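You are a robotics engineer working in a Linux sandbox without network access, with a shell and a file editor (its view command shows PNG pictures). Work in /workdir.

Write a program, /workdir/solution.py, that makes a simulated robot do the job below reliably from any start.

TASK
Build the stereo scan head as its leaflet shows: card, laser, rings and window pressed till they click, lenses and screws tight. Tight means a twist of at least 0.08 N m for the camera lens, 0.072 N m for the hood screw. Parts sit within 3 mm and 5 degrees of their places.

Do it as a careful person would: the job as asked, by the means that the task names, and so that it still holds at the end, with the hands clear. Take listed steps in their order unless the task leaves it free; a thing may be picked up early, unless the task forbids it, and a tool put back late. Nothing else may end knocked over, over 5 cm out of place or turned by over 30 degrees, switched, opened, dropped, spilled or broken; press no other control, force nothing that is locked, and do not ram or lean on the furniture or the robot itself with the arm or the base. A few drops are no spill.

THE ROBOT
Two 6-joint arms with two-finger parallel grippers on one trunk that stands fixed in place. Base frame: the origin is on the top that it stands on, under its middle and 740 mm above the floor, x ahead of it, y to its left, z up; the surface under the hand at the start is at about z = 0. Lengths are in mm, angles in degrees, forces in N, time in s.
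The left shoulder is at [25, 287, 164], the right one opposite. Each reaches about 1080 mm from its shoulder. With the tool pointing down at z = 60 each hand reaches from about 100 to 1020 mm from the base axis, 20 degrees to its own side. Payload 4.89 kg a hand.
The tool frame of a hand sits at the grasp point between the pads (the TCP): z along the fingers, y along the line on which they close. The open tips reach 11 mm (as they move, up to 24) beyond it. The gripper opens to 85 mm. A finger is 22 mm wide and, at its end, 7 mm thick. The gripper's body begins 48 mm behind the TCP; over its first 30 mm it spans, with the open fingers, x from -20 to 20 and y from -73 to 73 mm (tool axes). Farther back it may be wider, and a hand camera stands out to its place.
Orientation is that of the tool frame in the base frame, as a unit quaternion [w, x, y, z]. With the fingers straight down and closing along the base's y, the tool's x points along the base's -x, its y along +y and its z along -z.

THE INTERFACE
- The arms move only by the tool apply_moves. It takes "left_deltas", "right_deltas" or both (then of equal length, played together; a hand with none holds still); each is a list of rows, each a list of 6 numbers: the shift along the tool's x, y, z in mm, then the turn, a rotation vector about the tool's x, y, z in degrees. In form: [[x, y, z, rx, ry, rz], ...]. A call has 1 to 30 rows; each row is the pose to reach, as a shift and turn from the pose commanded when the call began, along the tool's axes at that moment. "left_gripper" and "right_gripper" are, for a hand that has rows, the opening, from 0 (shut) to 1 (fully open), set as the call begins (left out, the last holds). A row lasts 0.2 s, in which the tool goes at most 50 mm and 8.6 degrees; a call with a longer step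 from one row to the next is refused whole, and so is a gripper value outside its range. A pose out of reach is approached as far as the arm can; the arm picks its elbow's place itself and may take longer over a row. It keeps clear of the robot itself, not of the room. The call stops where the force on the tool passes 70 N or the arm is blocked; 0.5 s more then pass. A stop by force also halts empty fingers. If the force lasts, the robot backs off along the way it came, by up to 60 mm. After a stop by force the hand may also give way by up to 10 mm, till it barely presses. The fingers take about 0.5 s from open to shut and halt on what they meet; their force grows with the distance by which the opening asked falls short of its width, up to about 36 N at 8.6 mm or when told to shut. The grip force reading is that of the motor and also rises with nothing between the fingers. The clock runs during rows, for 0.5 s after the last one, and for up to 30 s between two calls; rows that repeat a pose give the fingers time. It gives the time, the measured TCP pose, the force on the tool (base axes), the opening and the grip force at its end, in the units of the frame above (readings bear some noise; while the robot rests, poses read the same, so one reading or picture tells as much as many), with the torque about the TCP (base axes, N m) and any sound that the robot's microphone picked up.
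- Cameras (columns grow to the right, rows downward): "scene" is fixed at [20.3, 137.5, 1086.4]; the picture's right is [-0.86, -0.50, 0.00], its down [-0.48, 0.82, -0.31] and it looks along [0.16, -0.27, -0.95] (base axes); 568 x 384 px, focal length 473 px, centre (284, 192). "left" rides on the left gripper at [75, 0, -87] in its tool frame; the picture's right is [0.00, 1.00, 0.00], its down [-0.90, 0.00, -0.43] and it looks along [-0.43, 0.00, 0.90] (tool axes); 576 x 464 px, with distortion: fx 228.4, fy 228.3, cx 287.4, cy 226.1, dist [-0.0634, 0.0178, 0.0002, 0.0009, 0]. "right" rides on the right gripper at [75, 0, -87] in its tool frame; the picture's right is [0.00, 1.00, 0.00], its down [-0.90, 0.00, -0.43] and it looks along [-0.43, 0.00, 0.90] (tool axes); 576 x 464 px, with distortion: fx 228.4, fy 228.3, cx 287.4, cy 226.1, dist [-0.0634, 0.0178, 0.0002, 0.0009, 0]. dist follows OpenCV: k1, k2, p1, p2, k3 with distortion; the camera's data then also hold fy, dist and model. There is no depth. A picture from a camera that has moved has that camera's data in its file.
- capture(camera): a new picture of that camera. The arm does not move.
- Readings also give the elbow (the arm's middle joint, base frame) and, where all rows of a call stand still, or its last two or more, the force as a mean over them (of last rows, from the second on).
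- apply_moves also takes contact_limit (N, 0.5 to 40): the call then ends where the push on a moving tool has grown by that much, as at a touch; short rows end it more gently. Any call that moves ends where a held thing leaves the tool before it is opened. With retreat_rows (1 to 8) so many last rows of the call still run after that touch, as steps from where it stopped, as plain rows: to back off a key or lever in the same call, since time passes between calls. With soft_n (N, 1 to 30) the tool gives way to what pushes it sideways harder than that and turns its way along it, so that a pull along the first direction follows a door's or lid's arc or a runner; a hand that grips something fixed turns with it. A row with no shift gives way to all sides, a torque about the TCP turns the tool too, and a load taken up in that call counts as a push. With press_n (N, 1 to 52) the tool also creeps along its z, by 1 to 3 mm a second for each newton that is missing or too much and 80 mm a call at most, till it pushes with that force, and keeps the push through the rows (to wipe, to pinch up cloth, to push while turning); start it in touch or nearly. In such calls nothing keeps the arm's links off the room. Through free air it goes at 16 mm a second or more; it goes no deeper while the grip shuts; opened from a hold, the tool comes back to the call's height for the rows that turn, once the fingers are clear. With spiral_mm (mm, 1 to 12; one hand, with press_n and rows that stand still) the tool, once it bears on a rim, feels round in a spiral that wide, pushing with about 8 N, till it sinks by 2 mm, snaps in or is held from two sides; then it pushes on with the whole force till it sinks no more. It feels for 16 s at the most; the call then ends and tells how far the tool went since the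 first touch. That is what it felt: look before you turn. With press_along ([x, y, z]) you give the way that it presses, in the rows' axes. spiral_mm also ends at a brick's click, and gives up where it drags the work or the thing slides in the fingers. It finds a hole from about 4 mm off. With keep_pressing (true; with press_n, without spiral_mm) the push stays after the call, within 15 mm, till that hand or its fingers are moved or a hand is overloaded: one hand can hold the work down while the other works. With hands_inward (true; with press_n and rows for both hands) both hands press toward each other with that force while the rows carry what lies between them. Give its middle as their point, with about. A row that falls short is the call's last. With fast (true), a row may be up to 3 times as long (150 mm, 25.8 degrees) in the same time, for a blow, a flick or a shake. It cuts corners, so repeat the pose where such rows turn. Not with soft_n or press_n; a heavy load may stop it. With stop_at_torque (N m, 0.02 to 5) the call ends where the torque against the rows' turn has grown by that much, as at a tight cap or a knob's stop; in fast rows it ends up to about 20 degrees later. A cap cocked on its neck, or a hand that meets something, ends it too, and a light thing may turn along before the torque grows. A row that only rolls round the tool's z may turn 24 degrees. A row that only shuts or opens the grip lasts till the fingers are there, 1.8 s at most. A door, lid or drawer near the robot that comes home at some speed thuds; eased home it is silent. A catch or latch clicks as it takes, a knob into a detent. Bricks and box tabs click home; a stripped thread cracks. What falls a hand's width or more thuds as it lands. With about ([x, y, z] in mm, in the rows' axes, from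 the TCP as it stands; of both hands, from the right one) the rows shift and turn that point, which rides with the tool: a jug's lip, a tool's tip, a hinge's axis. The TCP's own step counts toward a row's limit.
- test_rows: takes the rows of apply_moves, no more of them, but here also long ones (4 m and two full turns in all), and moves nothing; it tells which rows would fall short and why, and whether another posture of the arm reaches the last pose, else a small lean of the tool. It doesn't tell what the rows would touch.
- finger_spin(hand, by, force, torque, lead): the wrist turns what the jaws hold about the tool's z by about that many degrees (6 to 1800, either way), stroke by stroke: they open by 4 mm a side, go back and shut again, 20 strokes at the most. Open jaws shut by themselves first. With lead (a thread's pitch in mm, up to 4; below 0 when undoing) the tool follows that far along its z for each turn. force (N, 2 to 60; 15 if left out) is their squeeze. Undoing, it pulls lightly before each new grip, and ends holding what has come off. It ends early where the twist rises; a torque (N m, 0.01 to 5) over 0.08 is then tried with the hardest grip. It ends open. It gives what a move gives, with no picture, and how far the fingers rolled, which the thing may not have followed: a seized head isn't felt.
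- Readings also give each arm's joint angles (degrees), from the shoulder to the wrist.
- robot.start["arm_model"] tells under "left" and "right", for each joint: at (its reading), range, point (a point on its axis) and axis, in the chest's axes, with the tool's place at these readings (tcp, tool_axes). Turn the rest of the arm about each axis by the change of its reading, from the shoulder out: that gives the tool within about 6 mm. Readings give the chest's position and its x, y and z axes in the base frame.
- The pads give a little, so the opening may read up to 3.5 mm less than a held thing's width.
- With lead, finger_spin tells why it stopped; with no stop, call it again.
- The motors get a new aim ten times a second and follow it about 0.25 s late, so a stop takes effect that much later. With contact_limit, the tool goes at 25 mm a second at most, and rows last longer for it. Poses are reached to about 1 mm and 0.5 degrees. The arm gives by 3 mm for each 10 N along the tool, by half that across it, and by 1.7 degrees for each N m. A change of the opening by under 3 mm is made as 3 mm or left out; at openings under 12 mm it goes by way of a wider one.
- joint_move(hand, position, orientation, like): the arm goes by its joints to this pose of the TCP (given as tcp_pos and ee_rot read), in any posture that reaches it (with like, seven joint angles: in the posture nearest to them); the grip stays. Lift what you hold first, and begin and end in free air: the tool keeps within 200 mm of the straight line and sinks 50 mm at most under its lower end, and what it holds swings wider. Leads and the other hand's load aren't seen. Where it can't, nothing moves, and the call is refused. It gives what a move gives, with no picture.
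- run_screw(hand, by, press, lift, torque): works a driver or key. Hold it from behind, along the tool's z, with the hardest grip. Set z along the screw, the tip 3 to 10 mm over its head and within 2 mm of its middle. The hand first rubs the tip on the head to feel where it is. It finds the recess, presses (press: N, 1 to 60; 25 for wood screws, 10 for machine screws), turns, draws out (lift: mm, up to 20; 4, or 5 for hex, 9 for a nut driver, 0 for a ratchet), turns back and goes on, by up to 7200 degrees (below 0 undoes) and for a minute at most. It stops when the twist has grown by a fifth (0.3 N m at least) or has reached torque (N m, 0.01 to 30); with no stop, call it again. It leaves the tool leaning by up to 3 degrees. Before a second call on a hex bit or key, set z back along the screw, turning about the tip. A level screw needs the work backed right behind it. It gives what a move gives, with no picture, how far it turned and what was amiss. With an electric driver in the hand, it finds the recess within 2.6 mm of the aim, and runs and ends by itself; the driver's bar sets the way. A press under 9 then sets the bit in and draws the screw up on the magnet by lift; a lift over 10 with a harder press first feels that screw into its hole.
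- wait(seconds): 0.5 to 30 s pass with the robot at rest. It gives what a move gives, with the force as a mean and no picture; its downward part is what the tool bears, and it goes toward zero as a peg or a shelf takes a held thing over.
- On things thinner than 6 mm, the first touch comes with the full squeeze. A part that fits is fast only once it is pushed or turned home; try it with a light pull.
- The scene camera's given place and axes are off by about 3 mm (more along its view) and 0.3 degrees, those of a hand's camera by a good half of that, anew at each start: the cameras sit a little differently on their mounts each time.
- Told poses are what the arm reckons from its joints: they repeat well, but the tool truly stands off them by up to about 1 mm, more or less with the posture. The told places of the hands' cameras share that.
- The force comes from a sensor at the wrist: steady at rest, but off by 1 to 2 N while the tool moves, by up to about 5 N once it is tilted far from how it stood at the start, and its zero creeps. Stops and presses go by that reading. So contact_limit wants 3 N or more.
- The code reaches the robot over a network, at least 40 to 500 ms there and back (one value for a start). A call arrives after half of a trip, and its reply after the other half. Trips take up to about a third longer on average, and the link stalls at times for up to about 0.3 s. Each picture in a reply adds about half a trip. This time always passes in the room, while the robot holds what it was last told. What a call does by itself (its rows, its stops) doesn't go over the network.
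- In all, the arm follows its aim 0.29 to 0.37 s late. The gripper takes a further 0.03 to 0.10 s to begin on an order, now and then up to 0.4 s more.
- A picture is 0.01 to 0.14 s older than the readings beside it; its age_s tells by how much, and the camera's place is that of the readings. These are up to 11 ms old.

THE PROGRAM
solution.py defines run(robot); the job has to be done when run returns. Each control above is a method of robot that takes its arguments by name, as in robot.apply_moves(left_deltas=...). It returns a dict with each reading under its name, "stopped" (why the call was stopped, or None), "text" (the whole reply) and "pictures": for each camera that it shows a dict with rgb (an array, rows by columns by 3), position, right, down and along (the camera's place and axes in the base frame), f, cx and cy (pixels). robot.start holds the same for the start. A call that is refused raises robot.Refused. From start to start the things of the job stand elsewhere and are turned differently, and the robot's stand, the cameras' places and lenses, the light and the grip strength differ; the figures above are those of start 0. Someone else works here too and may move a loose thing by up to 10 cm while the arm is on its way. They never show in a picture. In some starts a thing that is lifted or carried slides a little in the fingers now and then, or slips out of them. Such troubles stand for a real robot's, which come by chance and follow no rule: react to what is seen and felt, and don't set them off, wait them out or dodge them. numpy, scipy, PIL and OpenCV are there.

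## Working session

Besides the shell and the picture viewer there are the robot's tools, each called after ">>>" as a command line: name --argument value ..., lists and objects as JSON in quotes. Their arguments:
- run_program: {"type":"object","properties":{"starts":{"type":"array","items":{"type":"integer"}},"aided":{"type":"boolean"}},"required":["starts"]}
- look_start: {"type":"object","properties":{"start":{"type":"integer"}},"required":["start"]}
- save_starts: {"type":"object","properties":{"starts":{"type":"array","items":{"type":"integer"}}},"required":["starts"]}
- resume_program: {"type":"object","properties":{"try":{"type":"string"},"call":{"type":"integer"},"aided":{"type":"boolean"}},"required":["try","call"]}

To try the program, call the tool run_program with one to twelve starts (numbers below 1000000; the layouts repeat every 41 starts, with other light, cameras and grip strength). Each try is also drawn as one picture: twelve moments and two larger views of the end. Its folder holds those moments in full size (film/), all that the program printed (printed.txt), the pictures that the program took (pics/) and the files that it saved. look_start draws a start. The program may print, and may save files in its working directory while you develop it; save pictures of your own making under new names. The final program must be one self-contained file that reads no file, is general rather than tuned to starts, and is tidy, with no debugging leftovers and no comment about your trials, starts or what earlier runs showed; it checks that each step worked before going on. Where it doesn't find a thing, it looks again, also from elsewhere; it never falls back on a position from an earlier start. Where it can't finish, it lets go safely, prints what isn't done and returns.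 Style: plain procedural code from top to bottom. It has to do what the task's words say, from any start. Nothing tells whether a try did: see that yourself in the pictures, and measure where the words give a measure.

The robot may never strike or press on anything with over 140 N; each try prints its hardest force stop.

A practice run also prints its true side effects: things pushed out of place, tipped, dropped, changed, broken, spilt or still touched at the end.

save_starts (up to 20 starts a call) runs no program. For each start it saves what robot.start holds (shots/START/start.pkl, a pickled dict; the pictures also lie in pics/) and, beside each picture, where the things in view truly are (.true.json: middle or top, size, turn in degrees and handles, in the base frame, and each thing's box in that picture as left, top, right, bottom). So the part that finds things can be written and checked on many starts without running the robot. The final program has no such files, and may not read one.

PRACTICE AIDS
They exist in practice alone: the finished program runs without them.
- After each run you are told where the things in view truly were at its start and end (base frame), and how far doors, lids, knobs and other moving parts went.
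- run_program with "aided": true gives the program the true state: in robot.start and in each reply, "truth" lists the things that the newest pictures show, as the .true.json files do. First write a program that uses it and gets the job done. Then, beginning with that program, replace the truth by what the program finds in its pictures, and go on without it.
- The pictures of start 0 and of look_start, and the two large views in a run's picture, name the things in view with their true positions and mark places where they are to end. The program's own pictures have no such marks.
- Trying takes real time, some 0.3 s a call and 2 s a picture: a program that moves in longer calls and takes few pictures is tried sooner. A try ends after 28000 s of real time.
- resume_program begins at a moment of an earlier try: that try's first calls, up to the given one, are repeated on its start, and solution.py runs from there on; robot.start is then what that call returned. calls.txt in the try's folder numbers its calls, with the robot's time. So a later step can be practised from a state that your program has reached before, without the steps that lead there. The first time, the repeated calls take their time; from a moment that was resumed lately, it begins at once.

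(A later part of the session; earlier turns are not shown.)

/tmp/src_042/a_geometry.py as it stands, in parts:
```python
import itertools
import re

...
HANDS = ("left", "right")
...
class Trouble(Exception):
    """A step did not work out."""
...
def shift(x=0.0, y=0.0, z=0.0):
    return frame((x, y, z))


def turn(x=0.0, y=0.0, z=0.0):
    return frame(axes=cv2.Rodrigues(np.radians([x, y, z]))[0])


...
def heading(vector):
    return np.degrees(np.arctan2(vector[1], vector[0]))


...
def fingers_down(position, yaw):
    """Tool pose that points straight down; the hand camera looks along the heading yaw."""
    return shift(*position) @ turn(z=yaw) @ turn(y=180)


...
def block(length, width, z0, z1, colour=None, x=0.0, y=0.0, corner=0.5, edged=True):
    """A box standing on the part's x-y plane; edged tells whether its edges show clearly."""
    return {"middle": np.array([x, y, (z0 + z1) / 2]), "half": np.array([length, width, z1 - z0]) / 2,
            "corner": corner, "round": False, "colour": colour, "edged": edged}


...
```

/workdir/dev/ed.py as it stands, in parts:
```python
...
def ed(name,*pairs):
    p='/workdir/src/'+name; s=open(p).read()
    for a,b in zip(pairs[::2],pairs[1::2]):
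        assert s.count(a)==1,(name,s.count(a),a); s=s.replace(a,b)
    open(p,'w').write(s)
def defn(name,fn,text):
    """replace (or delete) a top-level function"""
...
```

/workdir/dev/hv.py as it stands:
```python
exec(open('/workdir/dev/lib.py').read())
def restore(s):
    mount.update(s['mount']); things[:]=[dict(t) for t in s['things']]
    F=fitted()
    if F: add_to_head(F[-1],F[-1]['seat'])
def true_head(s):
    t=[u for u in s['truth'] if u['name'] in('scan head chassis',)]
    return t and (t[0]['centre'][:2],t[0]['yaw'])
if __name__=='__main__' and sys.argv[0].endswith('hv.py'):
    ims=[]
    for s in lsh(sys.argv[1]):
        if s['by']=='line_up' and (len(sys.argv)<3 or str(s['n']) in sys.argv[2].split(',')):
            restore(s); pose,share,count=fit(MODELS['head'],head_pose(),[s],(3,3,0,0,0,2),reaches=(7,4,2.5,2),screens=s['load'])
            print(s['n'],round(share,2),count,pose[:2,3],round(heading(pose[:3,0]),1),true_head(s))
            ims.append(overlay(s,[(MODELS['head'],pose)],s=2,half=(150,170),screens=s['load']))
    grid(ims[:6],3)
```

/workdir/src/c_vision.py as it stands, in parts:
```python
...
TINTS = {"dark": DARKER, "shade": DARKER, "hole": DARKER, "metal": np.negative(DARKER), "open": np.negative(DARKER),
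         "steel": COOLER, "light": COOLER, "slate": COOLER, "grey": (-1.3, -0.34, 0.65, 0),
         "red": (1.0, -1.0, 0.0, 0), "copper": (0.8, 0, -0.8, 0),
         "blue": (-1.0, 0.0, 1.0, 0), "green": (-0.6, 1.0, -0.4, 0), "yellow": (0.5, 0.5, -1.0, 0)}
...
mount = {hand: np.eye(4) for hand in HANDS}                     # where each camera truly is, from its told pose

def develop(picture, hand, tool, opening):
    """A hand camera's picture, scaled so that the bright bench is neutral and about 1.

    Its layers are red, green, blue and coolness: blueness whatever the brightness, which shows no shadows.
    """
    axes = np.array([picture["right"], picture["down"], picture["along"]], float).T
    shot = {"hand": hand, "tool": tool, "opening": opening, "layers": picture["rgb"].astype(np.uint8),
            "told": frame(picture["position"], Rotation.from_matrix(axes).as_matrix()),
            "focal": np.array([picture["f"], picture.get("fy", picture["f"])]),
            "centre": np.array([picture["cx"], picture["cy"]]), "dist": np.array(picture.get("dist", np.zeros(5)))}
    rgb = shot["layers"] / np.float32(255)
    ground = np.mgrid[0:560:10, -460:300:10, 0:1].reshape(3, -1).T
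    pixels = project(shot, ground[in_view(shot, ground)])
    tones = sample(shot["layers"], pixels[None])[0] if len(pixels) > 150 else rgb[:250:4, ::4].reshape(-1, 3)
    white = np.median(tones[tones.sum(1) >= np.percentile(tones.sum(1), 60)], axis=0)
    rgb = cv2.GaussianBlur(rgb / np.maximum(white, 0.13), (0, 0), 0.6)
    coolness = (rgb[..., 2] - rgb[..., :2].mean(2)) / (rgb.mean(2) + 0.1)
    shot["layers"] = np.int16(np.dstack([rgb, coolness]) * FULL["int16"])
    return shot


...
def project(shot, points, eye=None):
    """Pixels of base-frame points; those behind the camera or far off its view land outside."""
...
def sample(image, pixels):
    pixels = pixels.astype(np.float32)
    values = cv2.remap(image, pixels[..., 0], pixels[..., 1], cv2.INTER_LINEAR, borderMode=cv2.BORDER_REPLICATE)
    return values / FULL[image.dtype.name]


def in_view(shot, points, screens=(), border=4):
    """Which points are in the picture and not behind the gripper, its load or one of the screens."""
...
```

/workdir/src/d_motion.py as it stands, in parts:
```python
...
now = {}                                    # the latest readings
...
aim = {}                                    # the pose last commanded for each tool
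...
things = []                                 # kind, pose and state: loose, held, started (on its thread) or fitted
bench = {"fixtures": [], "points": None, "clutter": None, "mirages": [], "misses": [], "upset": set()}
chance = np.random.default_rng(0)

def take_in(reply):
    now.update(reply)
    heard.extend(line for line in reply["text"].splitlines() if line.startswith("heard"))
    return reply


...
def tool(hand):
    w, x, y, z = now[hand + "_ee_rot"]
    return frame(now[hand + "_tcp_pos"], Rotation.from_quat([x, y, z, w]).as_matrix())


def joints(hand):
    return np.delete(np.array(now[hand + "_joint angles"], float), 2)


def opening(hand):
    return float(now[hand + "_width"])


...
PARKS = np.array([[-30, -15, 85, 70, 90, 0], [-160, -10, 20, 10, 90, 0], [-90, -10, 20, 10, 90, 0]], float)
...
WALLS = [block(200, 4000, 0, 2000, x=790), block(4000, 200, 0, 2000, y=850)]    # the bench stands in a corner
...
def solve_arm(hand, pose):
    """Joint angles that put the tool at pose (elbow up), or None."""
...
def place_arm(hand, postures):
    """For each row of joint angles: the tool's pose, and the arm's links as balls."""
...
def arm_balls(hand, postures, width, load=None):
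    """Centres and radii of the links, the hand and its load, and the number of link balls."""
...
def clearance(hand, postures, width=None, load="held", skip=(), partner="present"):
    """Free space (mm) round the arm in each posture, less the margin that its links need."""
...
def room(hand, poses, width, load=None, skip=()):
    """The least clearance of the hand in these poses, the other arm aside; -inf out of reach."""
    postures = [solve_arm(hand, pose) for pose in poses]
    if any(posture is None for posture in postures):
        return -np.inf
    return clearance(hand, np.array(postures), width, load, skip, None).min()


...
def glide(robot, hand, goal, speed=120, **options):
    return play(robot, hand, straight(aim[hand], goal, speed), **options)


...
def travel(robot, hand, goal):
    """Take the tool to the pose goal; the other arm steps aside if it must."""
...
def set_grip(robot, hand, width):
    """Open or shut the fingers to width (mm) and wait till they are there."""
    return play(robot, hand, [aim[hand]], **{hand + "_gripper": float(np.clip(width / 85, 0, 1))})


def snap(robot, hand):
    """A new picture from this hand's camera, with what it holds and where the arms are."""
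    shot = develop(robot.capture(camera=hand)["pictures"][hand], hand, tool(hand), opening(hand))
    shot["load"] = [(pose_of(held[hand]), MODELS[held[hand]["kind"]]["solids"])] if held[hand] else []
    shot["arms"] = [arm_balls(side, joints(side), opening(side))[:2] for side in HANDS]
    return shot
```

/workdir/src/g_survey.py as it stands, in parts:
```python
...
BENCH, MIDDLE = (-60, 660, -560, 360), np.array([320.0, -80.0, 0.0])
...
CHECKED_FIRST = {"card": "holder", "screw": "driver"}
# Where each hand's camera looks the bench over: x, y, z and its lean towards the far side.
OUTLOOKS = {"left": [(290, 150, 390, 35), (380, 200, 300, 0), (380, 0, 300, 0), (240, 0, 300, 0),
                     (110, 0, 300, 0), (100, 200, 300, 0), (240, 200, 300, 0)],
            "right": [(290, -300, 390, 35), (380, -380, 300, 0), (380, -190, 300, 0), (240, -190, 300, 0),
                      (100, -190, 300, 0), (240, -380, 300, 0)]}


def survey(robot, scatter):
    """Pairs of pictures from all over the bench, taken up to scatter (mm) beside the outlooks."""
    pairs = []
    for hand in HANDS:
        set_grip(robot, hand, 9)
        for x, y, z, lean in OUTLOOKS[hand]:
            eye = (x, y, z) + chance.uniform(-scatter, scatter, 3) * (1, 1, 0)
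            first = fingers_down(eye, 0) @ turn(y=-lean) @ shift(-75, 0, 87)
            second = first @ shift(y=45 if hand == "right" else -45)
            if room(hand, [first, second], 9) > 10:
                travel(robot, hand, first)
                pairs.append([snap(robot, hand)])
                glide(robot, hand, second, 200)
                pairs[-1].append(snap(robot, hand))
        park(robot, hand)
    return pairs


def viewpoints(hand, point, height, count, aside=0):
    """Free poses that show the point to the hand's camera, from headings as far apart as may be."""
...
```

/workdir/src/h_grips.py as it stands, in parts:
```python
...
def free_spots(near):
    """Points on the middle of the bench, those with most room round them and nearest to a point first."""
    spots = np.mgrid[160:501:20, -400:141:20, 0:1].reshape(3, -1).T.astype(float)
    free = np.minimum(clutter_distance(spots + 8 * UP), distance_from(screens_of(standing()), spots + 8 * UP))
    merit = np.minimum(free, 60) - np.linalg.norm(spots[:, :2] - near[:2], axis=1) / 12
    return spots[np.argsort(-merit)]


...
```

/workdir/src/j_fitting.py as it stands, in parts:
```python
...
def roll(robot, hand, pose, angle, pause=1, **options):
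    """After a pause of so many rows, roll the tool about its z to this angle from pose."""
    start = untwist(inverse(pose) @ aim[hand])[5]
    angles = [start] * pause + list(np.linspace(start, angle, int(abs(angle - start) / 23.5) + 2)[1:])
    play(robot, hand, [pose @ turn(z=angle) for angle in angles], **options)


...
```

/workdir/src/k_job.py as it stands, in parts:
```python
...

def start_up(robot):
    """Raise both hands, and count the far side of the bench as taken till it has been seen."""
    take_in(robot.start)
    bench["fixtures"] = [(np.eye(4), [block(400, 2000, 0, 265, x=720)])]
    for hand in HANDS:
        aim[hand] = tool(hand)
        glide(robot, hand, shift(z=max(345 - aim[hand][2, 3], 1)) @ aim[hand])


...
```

View /workdir/v/a.png

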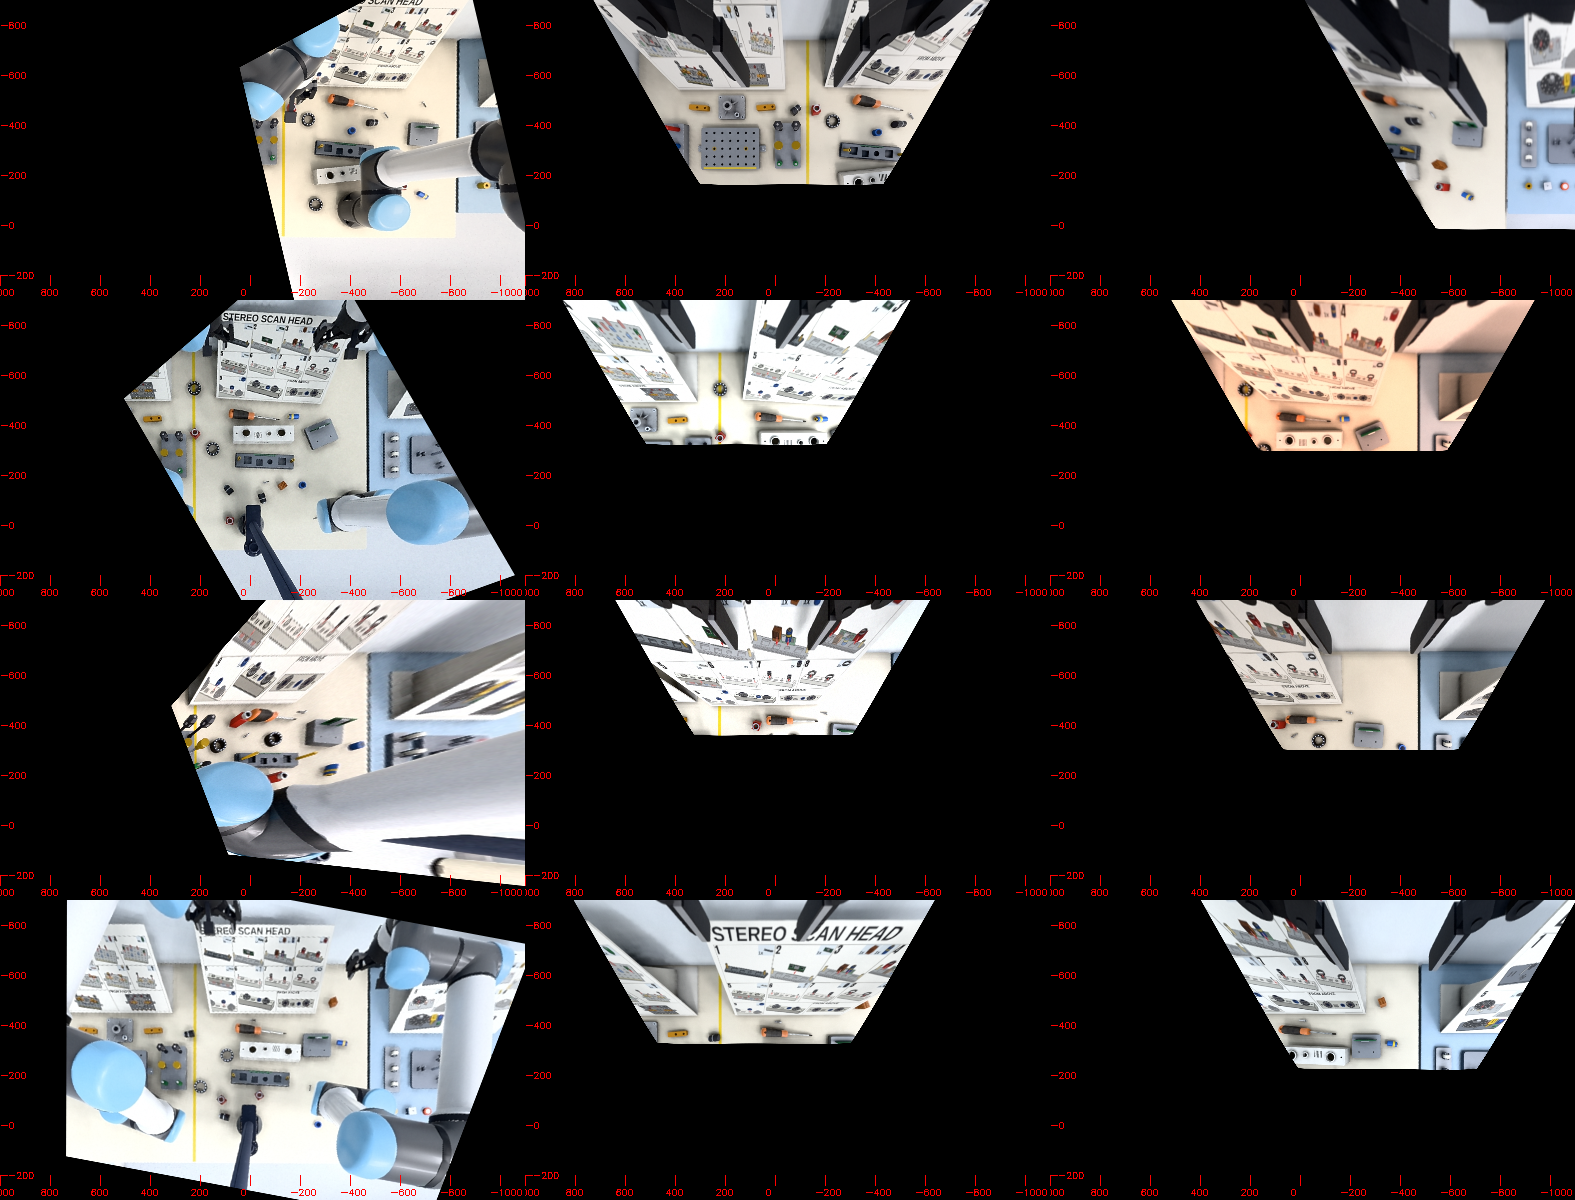

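```bash
cd /workdir; cat > /tmp/w.py <<'EOF'
exec(open('/workdir/dev/off.py').read())
for name,T in [('a',shift(401.7,148,362.1)@turn(y=180)@turn(y=-35)),('b',fingers_down((203.8,33.7,226.9),0)),('b2',fingers_down((203.4,40.1,230.7),0)),('ok',fingers_down((184.9,-45,213),0)),('ok2',fingers_down((455,200,213),0)),('ok3',fingers_down((455,155,213),0))]:
    q=solve_arm('left',T); c,r,l=arm_balls('left',q,9); y=c[0,:,1]+r; o=np.argsort(-y)[:4]; print(name,q.round(),[(i,c[0,i].round(),y[i].round()) for i in o])
st=pickle.load(open('/workdir/shots/25/start.pkl','rb'))
for h in HANDS:
    q=np.delete(np.array(st[h+'_joint angles']),2); c,r,l=arm_balls(h,q,9); print(h,q,(c[0,:,1]+r).max(),st[h+'_elbow'])
for q in PARKS: c,r,l=arm_balls('left',q,9); print(q,(c[0,:,1]+r).max(),place_arm('left',q)[0][0,:3,3])
EOF
python3 /tmp/w.py; python3 - <<'EOF'
import cv2
a=cv2.imread('/workdir/shots/25/pics/000_left.png'); import glob
f=sorted(glob.glob('/workdir/runs/043_start25/pics/*left.png'))[:4]; print(f)
import numpy as np
cv2.imwrite('/workdir/v/a.png',np.vstack([np.hstack([a,cv2.imread(f[1])]),np.hstack([cv2.imread(f[3]),cv2.imread('/workdir/shots/25/pics/000_right.png')])]))
EOF
```

```text
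a [ 30. -23. 120. 128. 107.  25.] [(np.int64(13), array([-86., 493., 557.]), np.float64(559.0)), (np.int64(16), array([-34., 466., 549.]), np.float64(514.0)), (np.int64(14), array([-118.,  437.,  557.]), np.float64(503.0)), (np.int64(0), array([ 60., 420., 164.]), np.float64(492.0))]
b [ 51. -12. 118. 106.  90.  51.] [(np.int64(13), array([ -2., 480., 580.]), np.float64(546.0)), (np.int64(14), array([-53., 439., 580.]), np.float64(505.0)), (np.int64(0), array([ 60., 420., 164.]), np.float64(492.0)), (np.int64(1), array([ 60., 420., 104.]), np.float64(492.0))]
b2 [ 50. -13. 118. 106.  90.  50.] [(np.int64(13), array([ -8., 486., 578.]), np.float64(552.0)), (np.int64(14), array([-58., 444., 578.]), np.float64(510.0)), (np.int64(16), array([ 31., 444., 563.]), np.float64(492.0)), (np.int64(0), array([ 60., 420., 164.]), np.float64(492.0))]
ok [ 59.  -1. 111. 110.  90.  59.] [(np.int64(0), array([ 60., 420., 164.]), np.float64(492.0)), (np.int64(1), array([ 60., 420., 104.]), np.float64(492.0)), (np.int64(2), array([ 60., 420.,  44.]), np.float64(492.0)), (np.int64(13), array([ 48., 420., 589.]), np.float64(486.0))]
ok2 [ 12.  -5. 115. 110.  90.  12.] [(np.int64(0), array([ 60., 420., 164.]), np.float64(492.0)), (np.int64(1), array([ 60., 420., 104.]), np.float64(492.0)), (np.int64(2), array([ 60., 420.,  44.]), np.float64(492.0)), (np.int64(13), array([ 22., 418., 587.]), np.float64(484.0))]
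ok3 [ 17.  -2. 112. 110.  90.  17.] [(np.int64(0), array([ 60., 420., 164.]), np.float64(492.0)), (np.int64(1), array([ 60., 420., 104.]), np.float64(492.0)), (np.int64(2), array([ 60., 420.,  44.]), np.float64(492.0)), (np.int64(13), array([ 45., 414., 589.]), np.float64(480.0))]
left [43.  10.6 86.8 97.4 90.  43.1] 492.0 [111.9, 362.2, 582.2]
right [-88.5   2.1  94.5  96.5  90.  -88.5] -348.0 [68.0, -435.1, 588.9]
[-30. -15.  85.  70.  90.   0.] 605.5730114351657 [437.35 483.13 466.59]
[-160.  -10.   20.   10.   90.    0.] 644.6630887612032 [ 17.25 578.16 726.59]
[-90. -10.  20.  10.  90.   0.] 580.2696101369913 [194.   514.27 726.59]
['/workdir/runs/043_start25/pics/000_left.png', '/workdir/runs/043_start25/pics/006_left.png', '/workdir/runs/043_start25/pics/008_left.png', '/workdir/runs/043_start25/pics/010_left.png']
```

View /workdir/v/a.png

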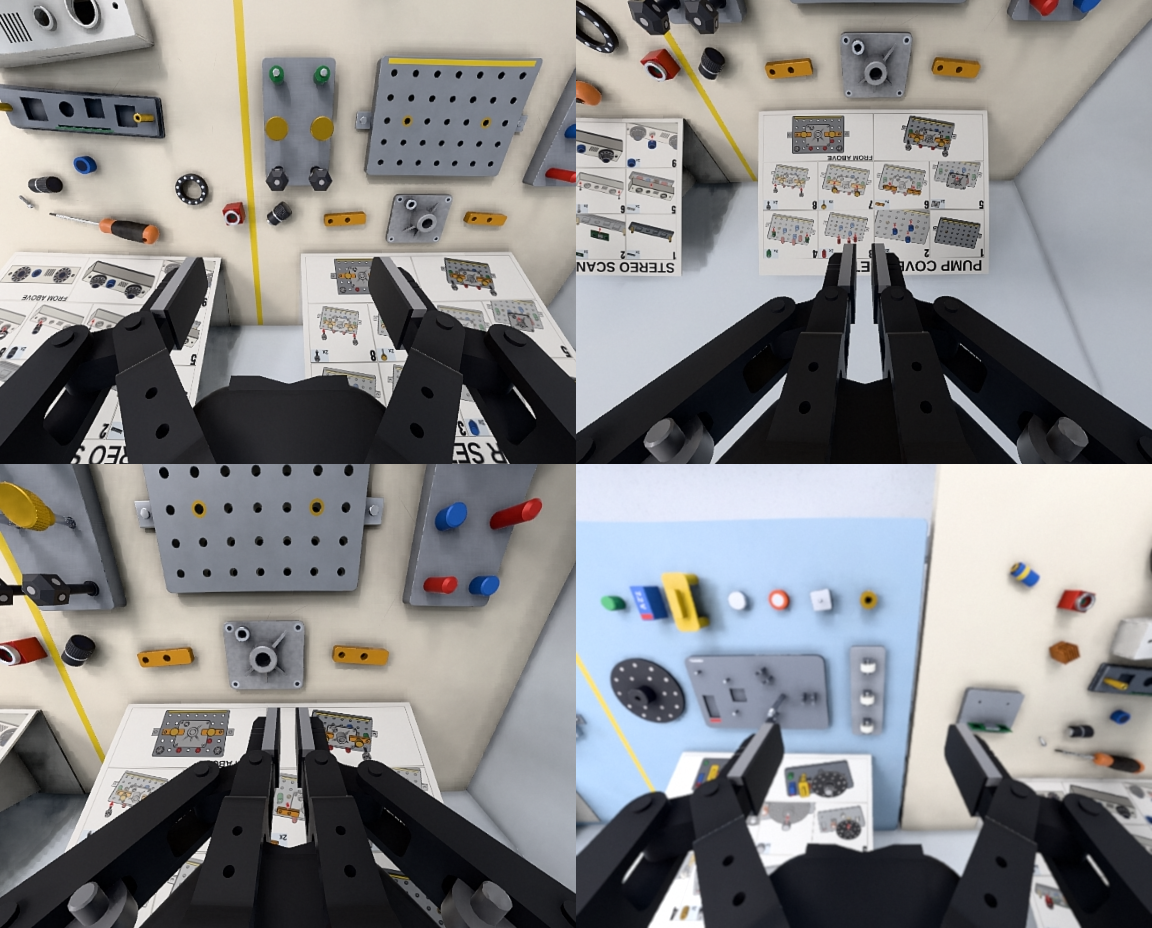

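```bash
cd /workdir; cp -r src /tmp/src_043; cat > /tmp/t.py <<'EOF'
exec(open('/workdir/dev/off.py').read())
mount['scene']=np.eye(4)
def find_tape(shots):
    grid, marks = np.mgrid[-200:900:5, -500:620:4, 0:1][..., 0].transpose(1, 2, 0), []
    for shot in shots:
        yellow = sample(shot["layers"], project(shot, grid)) @ TINTS["yellow"]
        ridge = yellow - np.maximum(np.roll(yellow, 4, 1), np.roll(yellow, -4, 1))
        seen = in_view(shot, grid.reshape(-1, 3)).reshape(ridge.shape)
        marks.append(ndimage.binary_opening(seen & (ridge > 0.12), np.ones((8, 1))))
    per=[m.sum(0) for m in marks]
    marks = np.any(marks, 0)
    column = cv2.blur(np.float32(marks.sum(0)), (1,3)).argmax()
    line = grid[marks[:, column], column]
    s=marks.sum(0); s[max(column-6,0):column+7]=0
    return line[-1][:2],line[0,0],len(line),[int(p[column]) for p in per],'second',s.max()
for s in sorted(map(int,os.listdir('/workdir/shots'))):
    st=pickle.load(open(f'/workdir/shots/{s}/start.pkl','rb')); now.update(st)
    shots=[develop(p,c,tool('left' if c=='scene' else c),85) for c,p in st['pictures'].items()]
    T=[t for f in glob.glob(f'/workdir/shots/{s}/pics/*.true.json') for t in json.load(open(f))['things']]
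    print(s,*find_tape(shots),[t['centre'][:2] for t in T if 'leaflet' in t['name']][:1],list(st['pictures']) if s==0 else '')
EOF
python3 /tmp/t.py
```

```text
0 [690 224] 40 119 [113, 0, 55] second 8 [[589.0, -84.0]] ['scene', 'right', 'left']
1 [660 228] -100 148 [148, 0, 0] second 0 [[592.0, -56.0]] 
2 [690 172] -75 154 [154, 0, 72] second 9 [[596.0, -133.0]] 
3 [695 220] 60 123 [123, 0, 66] second 8 [[587.0, -52.0]] 
4 [700 220] -95 153 [153, 0, 57] second 9 [[574.0, -53.0]] 
5 [480 220] 250 44 [30, 0, 23] second 0 [[580.0, 43.0]] 
6 [695 224] 0 138 [136, 0, 68] second 0 [[581.0, -93.0]] 
7 [695 216] -95 159 [158, 13, 84] second 8 [[596.0, -77.0]] 
8 [635 172] -45 137 [135, 0, 73] second 0 [[642.0, -100.0]] 
9 [695 224] -105 161 [155, 8, 67] second 0 [[591.0, -33.0]] 
10 [550 176] -45 117 [117, 0, 20] second 8 [[638.0, -42.0]] 
11 [745 168] -15 143 [142, 0, 68] second 8 [[647.0, -112.0]] 
12 [695 220] -65 114 [95, 0, 59] second 8 [[591.0, 1.0]] 
13 [640 176] -50 139 [135, 0, 77] second 9 [[632.0, -223.0]] 
14 [620 172] 5 122 [114, 0, 68] second 8 [[635.0, -133.0]] 
15 [695 220] -95 147 [145, 0, 45] second 8 [[591.0, -42.0]] 
16 [680 220] -45 141 [141, 0, 46] second 8 [[588.0, -20.0]] 
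17 [745 120] -50 150 [148, 0, 71] second 8 [[642.0, -150.0]] 
18 [690 172] -15 134 [134, 0, 28] second 12 [[644.0, -62.0]] 
19 [745 172] -50 149 [144, 0, 72] second 8 [[648.0, -108.0]] 
21 [740 168] -25 154 [154, 0, 75] second 8 [[567.0, -815.0]] 
25 [ 740 -132] -40 157 [106, 0, 115] second 8 [] 
28 [745 176] -45 154 [114, 0, 98] second 8 [[567.0, -815.0]] 
29 [745 172] -30 153 [144, 0, 78] second 8 [[646.0, -144.0]] 
30 [745 124] -45 158 [157, 27, 67] second 8 [[639.0, -196.0]] 
31 [740 228] 10 137 [135, 0, 71] second 8 [[624.0, -59.0]] 
32 [640 224] -145 154 [154, 0, 48] second 8 [[542.0, -50.0]] 
33 [745 224] 30 136 [134, 0, 72] second 8 [[642.0, -73.0]] 
34 [695 224] -95 159 [159, 0, 76] second 0 [[596.0, -109.0]] 
35 [695 220] -90 156 [156, 0, 60] second 8 [[586.0, -65.0]] 
36 [740 168] -45 145 [119, 13, 62] second 0 [[649.0, -81.0]] 
37 [730 168] 75 122 [122, 0, 68] second 0 [[642.0, -100.0]] 
38 [745 172] 175 115 [115, 0, 81] second 8 [[622.0, -73.0]] 
39 [740 172] 125 120 [119, 0, 81] second 8 [[642.0, -100.0]] 
40 [740 176] -40 146 [142, 0, 59] second 8 [[641.0, -83.0]] 
```

```bash
cd /workdir; grep -n "BENCH\|MIDDLE\|WALLS\|PARKS\|OUTLOOKS\|mount" src/*.py dev/dbg.py dev/hv.py | cut -c1-170; cat dev/dbg.py | cut -c1-220
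```

```text
src/c_vision.py:13:mount = {hand: np.eye(4) for hand in HANDS}                     # where each camera truly is, from its told pose
src/c_vision.py:38:    return shot["told"] @ mount[shot["hand"]]
src/c_vision.py:119:    calibrate the camera's place on its mount is refined too. Returns the pose, the share
src/c_vision.py:126:    change = np.r_[np.zeros(7), untwist(mount[hand])]
src/c_vision.py:158:            mount[hand] = twist(change[7:])
src/d_motion.py:64:PARKS = np.array([[-30, -15, 85, 70, 90, 0], [-160, -10, 20, 10, 90, 0], [-90, -10, 20, 10, 90, 0]], float)
src/d_motion.py:67:WALLS = [block(200, 4000, 0, 2000, x=790), block(4000, 200, 0, 2000, y=850)]    # the bench stands in a corner
src/d_motion.py:155:    obstacles += [(np.eye(4), TRUNK + WALLS, 4), *[(pose, solids, 4) for pose, solids in bench["fixtures"]]]
src/d_motion.py:198:    raised += [np.r_[end[0], PARKS[1, 1:5], end[5]] for end in (start, goal)]
src/d_motion.py:319:def park(robot, hand, posture=PARKS[0]):
src/d_motion.py:333:    options = [PARKS[1], PARKS[0]] if surely else [joints(hand), *PARKS]
src/g_survey.py:5:BENCH, MIDDLE = (-60, 660, -560, 360), np.array([320.0, -80.0, 0.0])
src/g_survey.py:10:OUTLOOKS = {"left": [(290, 150, 390, 35), (380, 200, 300, 0), (380, 0, 300, 0), (240, 0, 300, 0),
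src/g_survey.py:21:        for x, y, z, lean in OUTLOOKS[hand]:
src/g_survey.py:45:    """Find how the camera sits on its mount, by looking at one thing from all sides."""
src/g_survey.py:56:        note("calibrated", hand, target["kind"], round(share, 2), untwist(mount[hand]))
src/g_survey.py:59:        mount[hand] = np.eye(4)
src/g_survey.py:64:    low, high = np.reshape(BENCH, (2, 2)).T
src/g_survey.py:143:            found = sightings(kind, shots[::2], BENCH, MODELS[kind]["rests"][:1])
src/g_survey.py:153:            recognise(kind, shots, BENCH, doubt)
src/g_survey.py:165:        poses = viewpoints(hand, point + pull * (MIDDLE - point), height, count, 130 if blinkered else aside)
src/h_grips.py:218:    for spot, height in itertools.product(free_spots(MIDDLE + (0, 80, 0))[:40:8], (100, 140, 190)):
dev/dbg.py:25:    s['by']=sys._getframe(1).f_code.co_name; s['truth']=TRUTH.get('last'); s['mount']={h:mount[h].copy() for h in HANDS}
dev/dbg.py:39:    pickle.dump(dict(n=robot.n,things=things,held={h:next((i for i,t in enumerate(things) if t is held[h]),None) for h in HANDS},mount=mount,aim=aim,bench=b
dev/dbg.py:41:    d=pickle.load(open(path,'rb')); things[:]=d['things']; mount.update(d['mount']); aim.update(d['aim']); bench.update(d['bench']); robot.n=d['n']
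dev/dbg.py:60:    s['by']=sys._getframe(1).f_code.co_name; s['truth']=TRUTH.get('last'); s['mount']={h:mount[h].copy() for h in HANDS}
dev/hv.py:3:    mount.update(s['mount']); things[:]=[dict(t) for t in s['things']]
"""development wrapper: logging robot, truth helpers"""
exec(open('/workdir/dev/lib.py').read())
NAMES={'scan head chassis':'chassis','copper heat sink':'sink','camera module':'module','scan head hood':'hood','circuit card':'card','laser module':'laser','camera lens':'lens','lamp ring':'ring','laser window':'window'
STD=('clock','left_tcp','right_tcp','left_ee','right_ee','left_ft','right_ft','left_wrist','right_wrist','left_width','right_width','left_finger','right_finger','left_joint','right_joint','left_elbow','right_elbow','ches
LOG=open('log.txt','a',buffering=1)
def log(*a): print(*a,file=LOG)
SHOTS=[]; TRUTH={}
class Spy:
    def __init__(s,r): s.r=r; s.start=r.start; s.Refused=r.Refused; s.n=0
    def __getattr__(s,name):
        f=getattr(s.r,name)
        def call(**k):
            s.n+=1; r=f(**k)
            if 'truth' in r: TRUTH['last']=r['truth']
            if name in('capture','test_rows'): return r
            hs=[h for h in HANDS if h+'_deltas' in k or k.get('hand')==h] or HANDS
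            extra=' | '.join(l for l in r['text'].split('\n') if not l.startswith(STD) and not l.startswith('truth'))
            opts={a:(len(b) if a.endswith('deltas') else b) for a,b in k.items()}
            log(f"#{s.n} {r['clock']} {name} {opts}",*[f"{h[0]}:{r[h+'_tcp_pos']} F{r[h+'_ft_force']} w{r[h+'_width']}" for h in hs],extra,'STOP:'+str(r['stopped']) if r['stopped'] else '')
            return r
        return call
_snap=snap
def snap(robot,hand):
    s=_snap(robot,hand); s['n']=robot.n; s['tools']={h:tool(h) for h in HANDS}; s['openings']={h:opening(h) for h in HANDS}
    s['by']=sys._getframe(1).f_code.co_name; s['truth']=TRUTH.get('last'); s['mount']={h:mount[h].copy() for h in HANDS}
    os.makedirs('sh',exist_ok=True); pickle.dump(s,open(f"sh/{robot.n:04d}.pkl",'wb'))
    log(f"#{robot.n} snap {hand} by {s['by']}")
    return s
def fmt(T): return f"{T[:3,3]} z{T[:3,2].round(3).tolist()} yaw {heading(T[:3,0]):.1f}"
def truth_of(start):
    seen={}
    for c in ['scene','left','right']:
        for t in json.load(open(f'/workdir/shots/{start}/pics/000_{c}.true.json'))['things']: seen[(t['name'],tuple(t['centre']))]=t
    return list(seen.values())
def wedge(x,y,yaw):
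    T=shift(x,y,0)@turn(z=yaw+90)
    return (T@shift(-96.5,0,0)@turn(y=27),[block(20,420,0,297,x=10)])
def save_state(robot,tag):
    pickle.dump(dict(n=robot.n,things=things,held={h:next((i for i,t in enumerate(things) if t is held[h]),None) for h in HANDS},mount=mount,aim=aim,bench=bench),open(f'state_{tag}.pkl','wb')); log('STATE',tag,'call',rob
def load_state(robot,path):
    d=pickle.load(open(path,'rb')); things[:]=d['things']; mount.update(d['mount']); aim.update(d['aim']); bench.update(d['bench']); robot.n=d['n']
    for h in HANDS: held[h]=None if d['held'][h] is None else things[d['held'][h]]
    if fitted(): add_to_head(fitted()[-1],fitted()[-1]['seat'])
def note(*a): log('  >',*[np.round(x,2) if isinstance(x,(float,np.floating,np.ndarray)) else x for x in a])
def truth_list():
    t=TRUTH.get('last') or []
    return t['things'] if isinstance(t,dict) else t
def audit():
    """compare beliefs with the newest truth"""
    out=[]
    for t in things:
        c=carry(pose_of(t),(0,0,max(s['middle'][2]+s['half'][2] for s in MODELS[t['kind']]['solids'])/2))
        m=[u for u in truth_list() if NAMES.get(u['name'])==t['kind']]
        if m:
            u=min(m,key=lambda u:np.linalg.norm(c-u['centre'])); d=np.array(u['centre'])-c
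            if t['state']=='held': log('  TRUE held',t['kind'],'off in tool axes',np.round(tool(next(h for h in HANDS if held[h] is t))[:3,:3].T@d,1),'tilt',u['tilt'],'believed',round(angle_between(pose_of(t)[:3,2],UP),1
_snap2=snap
def snap(robot,hand):
    s=_snap(robot,hand); s['n']=robot.n; s['tools']={h:tool(h) for h in HANDS}; s['openings']={h:opening(h) for h in HANDS}
    s['by']=sys._getframe(1).f_code.co_name; s['truth']=TRUTH.get('last'); s['mount']={h:mount[h].copy() for h in HANDS}
    s['things']=[dict(t,pose=pose_of(t)) for t in things]
    os.makedirs('sh',exist_ok=True); pickle.dump(s,open(f"sh/{robot.n:04d}.pkl",'wb'))
    log(f"#{robot.n} snap {hand} by {s['by']}")
    if held[hand] and 'last' in TRUTH: audit()
    return s
```

```bash
cd /workdir; cat > /tmp/e.py <<'EOF'
exec(open('/workdir/dev/ed.py').read())
ed('c_vision.py','''mount = {hand: np.eye(4) for hand in HANDS}                     # where each camera truly is, from its told pose
''','''mount = {name: np.eye(4) for name in (*HANDS, "scene")}         # where each camera truly is, from its told pose
''','''def develop(picture, hand, tool, opening):
    """A hand camera's picture, scaled''','''def develop(picture, hand, tool, opening, zone):
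    """A camera's picture, scaled''',
'''so that the bright bench is neutral and about 1.''','''so that the bright bench in the zone is neutral and about 1.''',
'''    ground = np.mgrid[0:560:10, -460:300:10, 0:1].reshape(3, -1).T
''','''    ground = np.mgrid[zone[0] + 60:zone[1] - 100:10, zone[2] + 100:zone[3] - 60:10, 0:1].reshape(3, -1).T
''')
ed('d_motion.py','''bench = {"fixtures": [], "points": None, "clutter": None, "mirages": [], "misses": [], "upset": set()}
''','''bench = {"tape": None, "walls": [], "zone": (-60, 660, -900, 700),      # the zone: x0, x1, y0, y1 of the work area
         "fixtures": [], "points": None, "clutter": None, "mirages": [], "misses": [], "upset": set()}
''','''PARKS = np.array([[-30, -15, 85, 70, 90, 0], [-160, -10, 20, 10, 90, 0], [-90, -10, 20, 10, 90, 0]], float)
''','''PARKS = np.array([[-30, -15, 85, 70, 90, 0], [-160, -10, 20, 10, 90, 0], [-90, -10, 20, 10, 90, 0],
                  [0, -15, 60, 45, 90, 0]], float)
''','''WALLS = [block(200, 4000, 0, 2000, x=790), block(4000, 200, 0, 2000, y=850)]    # the bench stands in a corner
''','','TRUNK + WALLS, 4','TRUNK + bench["walls"], 4',
'''def park(robot, hand, posture=PARKS[0]):
    return''','''def parks(hand):
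    """The three first resting postures in which this arm is clear of the walls."""
    return sorted(PARKS, key=lambda posture: clearance(hand, posture, 85, None, partner=None)[0] < 14)[:3]


def park(robot, hand, posture=None):
    posture = parks(hand)[0] if posture is None else posture
    return''','''    options = [PARKS[1], PARKS[0]] if surely else [joints(hand), *PARKS]
''','''    options = parks(hand)[1::-1] if surely else [joints(hand), *parks(hand)]
''','''hand, tool(hand), opening(hand))
    shot["load"]''','''hand, tool(hand), opening(hand), bench["zone"])
    shot["load"]''')
ed('g_survey.py','''BENCH, MIDDLE = (-60, 660, -560, 360), np.array([320.0, -80.0, 0.0])
''','''MIDDLE = np.array([320.0, -80.0, 0.0])      # where both hands reach well
''','''# Where each hand's camera looks the bench over: x, y, z and its lean towards the far side.
OUTLOOKS = {"left": [(290, 150, 390, 35), (380, 200, 300, 0), (380, 0, 300, 0), (240, 0, 300, 0),
                     (110, 0, 300, 0), (100, 200, 300, 0), (240, 200, 300, 0)],
            "right": [(290, -300, 390, 35), (380, -380, 300, 0), (380, -190, 300, 0), (240, -190, 300, 0),
                      (100, -190, 300, 0), (240, -380, 300, 0)]}
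''','''# From where a hand's camera looks the bench over: x, y (from the tape), z and its lean towards the far side.
OUTLOOKS = [(290, -40, 390, 35), (290, -490, 390, 35), (380, -570, 300, 0), (380, -380, 300, 0), (380, 10, 300, 0),
            (380, -190, 300, 0), (240, -190, 300, 0), (110, -190, 300, 0), (100, 10, 300, 0), (240, 10, 300, 0),
            (240, -380, 300, 0), (100, -380, 300, 0), (100, -570, 300, 0), (240, -570, 300, 0)]


def tape_in(shots):
    """Points on the yellow tape that runs across the bench, left of the work area; the farthest last."""
    grid, marks = np.mgrid[-200:900:5, -500:620:4, 0:1][..., 0].transpose(1, 2, 0), False
    for shot in shots:
        yellow = sample(shot["layers"], project(shot, grid)) @ TINTS["yellow"]
        ridge = yellow - np.maximum(np.roll(yellow, 4, 1), np.roll(yellow, -4, 1))
        seen = in_view(shot, grid.reshape(-1, 3)).reshape(ridge.shape)
        marks |= ndimage.binary_opening(seen & (ridge > 0.12), np.ones((8, 1)))
    column = ndimage.uniform_filter1d(marks.sum(0, float), 3).argmax()
    return grid[marks[:, column], column]


def find_bench(robot):
    """Find the tape, and from it the work area and the corner in which the bench stands. Tells whether it has."""
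    shots = [develop(picture, name, tool(name if name in HANDS else "left"), 85, bench["zone"])
             for name, picture in robot.start["pictures"].items()]
    for swing, hand in itertools.product((0, 50, -100), HANDS):
        if len(tape_in(shots)) < 25:
            glide(robot, hand, aim[hand] @ turn(z=swing))
            shots.append(snap(robot, hand))
    if len(tape_in(shots)) < 25:
        return False
    far, tape, _ = np.maximum(tape_in(shots)[-1], (640, -np.inf, 0))
    bench.update(tape=tape, zone=(-60, 660, tape - 780, tape + 160),
                 walls=[block(200, 4000, 0, 2000, x=far + 100), block(4000, 200, 0, 2000, y=tape + 770)],
                 fixtures=[(np.eye(4), [block(400, 2000, 0, 265, x=720)])])     # the leaflets, till they are seen
    note("bench", far, tape)
    return True


def outlook(eye, lean):
    """The hand, and its two poses side by side, for a pair of pictures from about there; or None."""
    nearer, options = "left" if eye[1] > -120 else "right", []
    for hand, yaw, ahead in itertools.product(HANDS, (0, -40, 40, -80, 80), (0, 50)):
        first = fingers_down(eye, yaw) @ shift(-ahead) @ turn(y=-lean) @ shift(-75, 0, 87)
        poses = [first, first @ shift(y=45 if hand == "right" else -45)]
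        options.append((abs(yaw) + 1.2 * ahead + 70 * (hand != nearer), hand, poses))
    return next(((hand, poses) for _, hand, poses in sorted(options, key=lambda option: option[0])
                 if room(hand, poses, 9) > 10), None)
''','''    low, high = np.reshape(BENCH, (2, 2)).T''','''    low, high = np.reshape(bench["zone"], (2, 2)).T''',
'shots[::2], BENCH,','shots[::2], bench["zone"],','shots, BENCH, doubt','shots, bench["zone"], doubt')
defn('g_survey.py','survey','''
def survey(robot, scatter):
    """Pairs of pictures from all over the bench, taken up to scatter (mm) beside the outlooks."""
    stations = [outlook((x, y + bench["tape"], z) + chance.uniform(-scatter, scatter, 3) * (1, 1, 0), lean)
                for x, y, z, lean in OUTLOOKS]
    pairs = []
    for hand in HANDS:
        set_grip(robot, hand, 9)
        for first, second in [station[1] for station in stations if station and station[0] == hand]:
            with contextlib.suppress(Trouble):
                travel(robot, hand, first)
                shot = snap(robot, hand)
                glide(robot, hand, second, 200)
                pairs.append([shot, snap(robot, hand)])
        park(robot, hand)
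    if len(pairs) < len(OUTLOOKS) / 2:
        raise Trouble("the hands get no view of the bench")
    return pairs
''')
ed('a_geometry.py','import itertools\n','import contextlib\nimport itertools\n')
ed('h_grips.py','''    spots = np.mgrid[160:501:20, -400:141:20, 0:1].reshape(3, -1).T.astype(float)
''','''    spots = np.mgrid[160:501:20, -600:-19:20, 0:1].reshape(3, -1).T + (0.0, bench["tape"], 0.0)
''')
defn('k_job.py','start_up','''
def start_up(robot):
    """Raise both hands over the leaflets."""
    take_in(robot.start)
    for hand in HANDS:
        aim[hand] = tool(hand)
        glide(robot, hand, shift(z=max(345 - aim[hand][2, 3], 1)) @ aim[hand])
''')
ed('k_job.py','''    start_up(robot)
    steps''','''    start_up(robot)
    if not find_bench(robot):
        print("nothing is done: the work area is not to be seen")
        return
    steps''')
EOF
python3 /tmp/e.py; cat >> dev/lib.py <<'EOF'
EOF
cat > /tmp/t.py <<'EOF'
exec(open('/workdir/dev/off.py').read())
def note(*a): pass
class R: pass
B=dict(bench)
for s in sorted(map(int,os.listdir('/workdir/shots'))):
    st=pickle.load(open(f'/workdir/shots/{s}/start.pkl','rb')); now.update(st); r=R(); r.start=st; bench.update(B)
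    ok=find_bench(r); print(s,ok,bench['tape'],bench['walls'][0]['middle'][0]-100,end=' | ')
    if s in (0,2,17,25,32):
        print()
        for x,y,z,l in OUTLOOKS:
            o=outlook(np.array([x,y+bench['tape'],z],float),l); print('    ',(x,int(y+bench['tape'])),o and (o[0],o[1][0][:3,3].round(),round(heading(-o[1][0][:3,0]))))
        print([p[:3] for p in parks('left')],[p[:3] for p in parks('right')])
EOF
python3 /tmp/t.py
```

```text
0 True 224.0 690.0 | 
     (290, 184) ('left', array([401., 184., 362.]), 0)
     (290, -266) ('right', array([ 401., -266.,  362.]), 0)
     (380, -346) ('right', array([ 455., -346.,  213.]), 0)
     (380, -156) ('right', array([ 455., -156.,  213.]), 0)
     (380, 234) ('left', array([455., 234., 213.]), 0)
     (380, 34) ('left', array([455.,  34., 213.]), 0)
     (240, 34) ('left', array([315.,  34., 213.]), 0)
     (110, 34) ('left', array([185.,  34., 213.]), 0)
     (100, 234) ('left', array([175., 234., 213.]), 0)
     (240, 234) ('left', array([315., 234., 213.]), 0)
     (240, -156) ('right', array([ 315., -156.,  213.]), 0)
     (100, -156) ('right', array([ 175., -156.,  213.]), 0)
     (100, -346) ('right', array([ 225., -346.,  213.]), 0)
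     (240, -346) ('right', array([ 315., -346.,  213.]), 0)
[array([-30., -15.,  85.]), array([-160.,  -10.,   20.]), array([-90., -10.,  20.])] [array([-30., -15.,  85.]), array([-160.,  -10.,   20.]), array([-90., -10.,  20.])]
1 True 228.0 660.0 | 2 True 172.0 690.0 | 
     (290, 132) ('left', array([401., 132., 362.]), 0)
     (290, -318) ('right', array([ 401., -318.,  362.]), 0)
     (380, -398) ('right', array([ 455., -398.,  213.]), 0)
     (380, -208) ('right', array([ 455., -208.,  213.]), 0)
     (380, 182) ('left', array([455., 182., 213.]), 0)
     (380, -18) ('left', array([455., -18., 213.]), 0)
     (240, -18) ('left', array([315., -18., 213.]), 0)
     (110, -18) ('left', array([185., -18., 213.]), 0)
     (100, 182) ('left', array([175., 182., 213.]), 0)
     (240, 182) ('left', array([315., 182., 213.]), 0)
     (240, -208) ('right', array([ 315., -208.,  213.]), 0)
     (100, -208) ('right', array([ 175., -208.,  213.]), 0)
     (100, -398) ('left', array([ 122., -275.,  213.]), 80)
     (240, -398) ('right', array([ 315., -398.,  213.]), 0)
[array([-30., -15.,  85.]), array([-160.,  -10.,   20.]), array([-90., -10.,  20.])] [array([-30., -15.,  85.]), array([-160.,  -10.,   20.]), array([-90., -10.,  20.])]
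3 True 220.0 695.0 | 4 True 220.0 700.0 | 5 True 220.0 640.0 | 6 True 224.0 695.0 | 7 True 216.0 695.0 | 8 True 172.0 640.0 | 9 True 224.0 695.0 | 10 True 176.0 640.0 | 11 True 168.0 745.0 | 12 True 220.0 695.0 | 13 True 176.0 640.0 | 14 True 172.0 640.0 | 15 True 220.0 695.0 | 16 True 220.0 680.0 | 17 True 120.0 745.0 | 
     (290, 80) ('left', array([401.,  80., 362.]), 0)
     (290, -370) ('right', array([ 401., -370.,  362.]), 0)
     (380, -450) ('right', array([ 455., -450.,  213.]), 0)
     (380, -260) ('right', array([ 455., -260.,  213.]), 0)
     (380, 130) ('left', array([455., 130., 213.]), 0)
     (380, -70) ('left', array([455., -70., 213.]), 0)
     (240, -70) ('left', array([315., -70., 213.]), 0)
     (110, -70) ('left', array([185., -70., 213.]), 0)
     (100, 130) ('left', array([175., 130., 213.]), 0)
     (240, 130) ('left', array([315., 130., 213.]), 0)
     (240, -260) ('right', array([ 315., -260.,  213.]), 0)
     (100, -260) ('right', array([ 175., -260.,  213.]), 0)
     (100, -450) None
     (240, -450) ('right', array([ 315., -450.,  213.]), 0)
[array([-30., -15.,  85.]), array([-160.,  -10.,   20.]), array([-90., -10.,  20.])] [array([-30., -15.,  85.]), array([-160.,  -10.,   20.]), array([-90., -10.,  20.])]
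18 True 172.0 690.0 | 19 True 172.0 745.0 | 21 True 168.0 740.0 | 25 True -132.0 740.0 | 
     (290, -172) ('right', array([ 401., -172.,  362.]), 0)
     (290, -622) ('right', array([ 401., -622.,  362.]), 0)
     (380, -702) ('right', array([ 455., -702.,  213.]), 0)
     (380, -512) ('right', array([ 455., -512.,  213.]), 0)
     (380, -122) ('right', array([ 455., -122.,  213.]), 0)
     (380, -322) ('right', array([ 455., -322.,  213.]), 0)
     (240, -322) ('right', array([ 315., -322.,  213.]), 0)
     (110, -322) ('right', array([ 167., -274.,  213.]), 40)
     (100, -122) ('right', array([ 175., -122.,  213.]), 0)
     (240, -122) ('right', array([ 315., -122.,  213.]), 0)
     (240, -512) ('right', array([ 315., -512.,  213.]), 0)
     (100, -512) ('right', array([ 122., -635.,  213.]), -80)
     (100, -702) ('right', array([ 175., -702.,  213.]), 0)
     (240, -702) ('right', array([ 315., -702.,  213.]), 0)
[array([  0., -15.,  60.]), array([-30., -15.,  85.]), array([-160.,  -10.,   20.])] [array([-30., -15.,  85.]), array([-160.,  -10.,   20.]), array([-90., -10.,  20.])]
28 True 176.0 745.0 | 29 True 172.0 745.0 | 30 True 124.0 745.0 | 31 True 228.0 740.0 | 32 True 224.0 640.0 | 
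     (290, 184) ('left', array([401., 184., 362.]), 0)
     (290, -266) ('right', array([ 401., -266.,  362.]), 0)
     (380, -346) ('right', array([ 455., -346.,  213.]), 0)
     (380, -156) ('right', array([ 455., -156.,  213.]), 0)
     (380, 234) ('left', array([455., 234., 213.]), 0)
     (380, 34) ('left', array([455.,  34., 213.]), 0)
     (240, 34) ('left', array([315.,  34., 213.]), 0)
     (110, 34) ('left', array([185.,  34., 213.]), 0)
     (100, 234) ('left', array([175., 234., 213.]), 0)
     (240, 234) ('left', array([315., 234., 213.]), 0)
     (240, -156) ('right', array([ 315., -156.,  213.]), 0)
     (100, -156) ('right', array([ 175., -156.,  213.]), 0)
     (100, -346) ('right', array([ 225., -346.,  213.]), 0)
     (240, -346) ('right', array([ 315., -346.,  213.]), 0)
[array([-30., -15.,  85.]), array([-160.,  -10.,   20.]), array([-90., -10.,  20.])] [array([-30., -15.,  85.]), array([-160.,  -10.,   20.]), array([-90., -10.,  20.])]
33 True 224.0 745.0 | 34 True 224.0 695.0 | 35 True 224.0 695.0 | 36 True 168.0 740.0 | 37 True 168.0 730.0 | 38 True 172.0 745.0 | 39 True 172.0 740.0 | 40 True 176.0 740.0 | 
```

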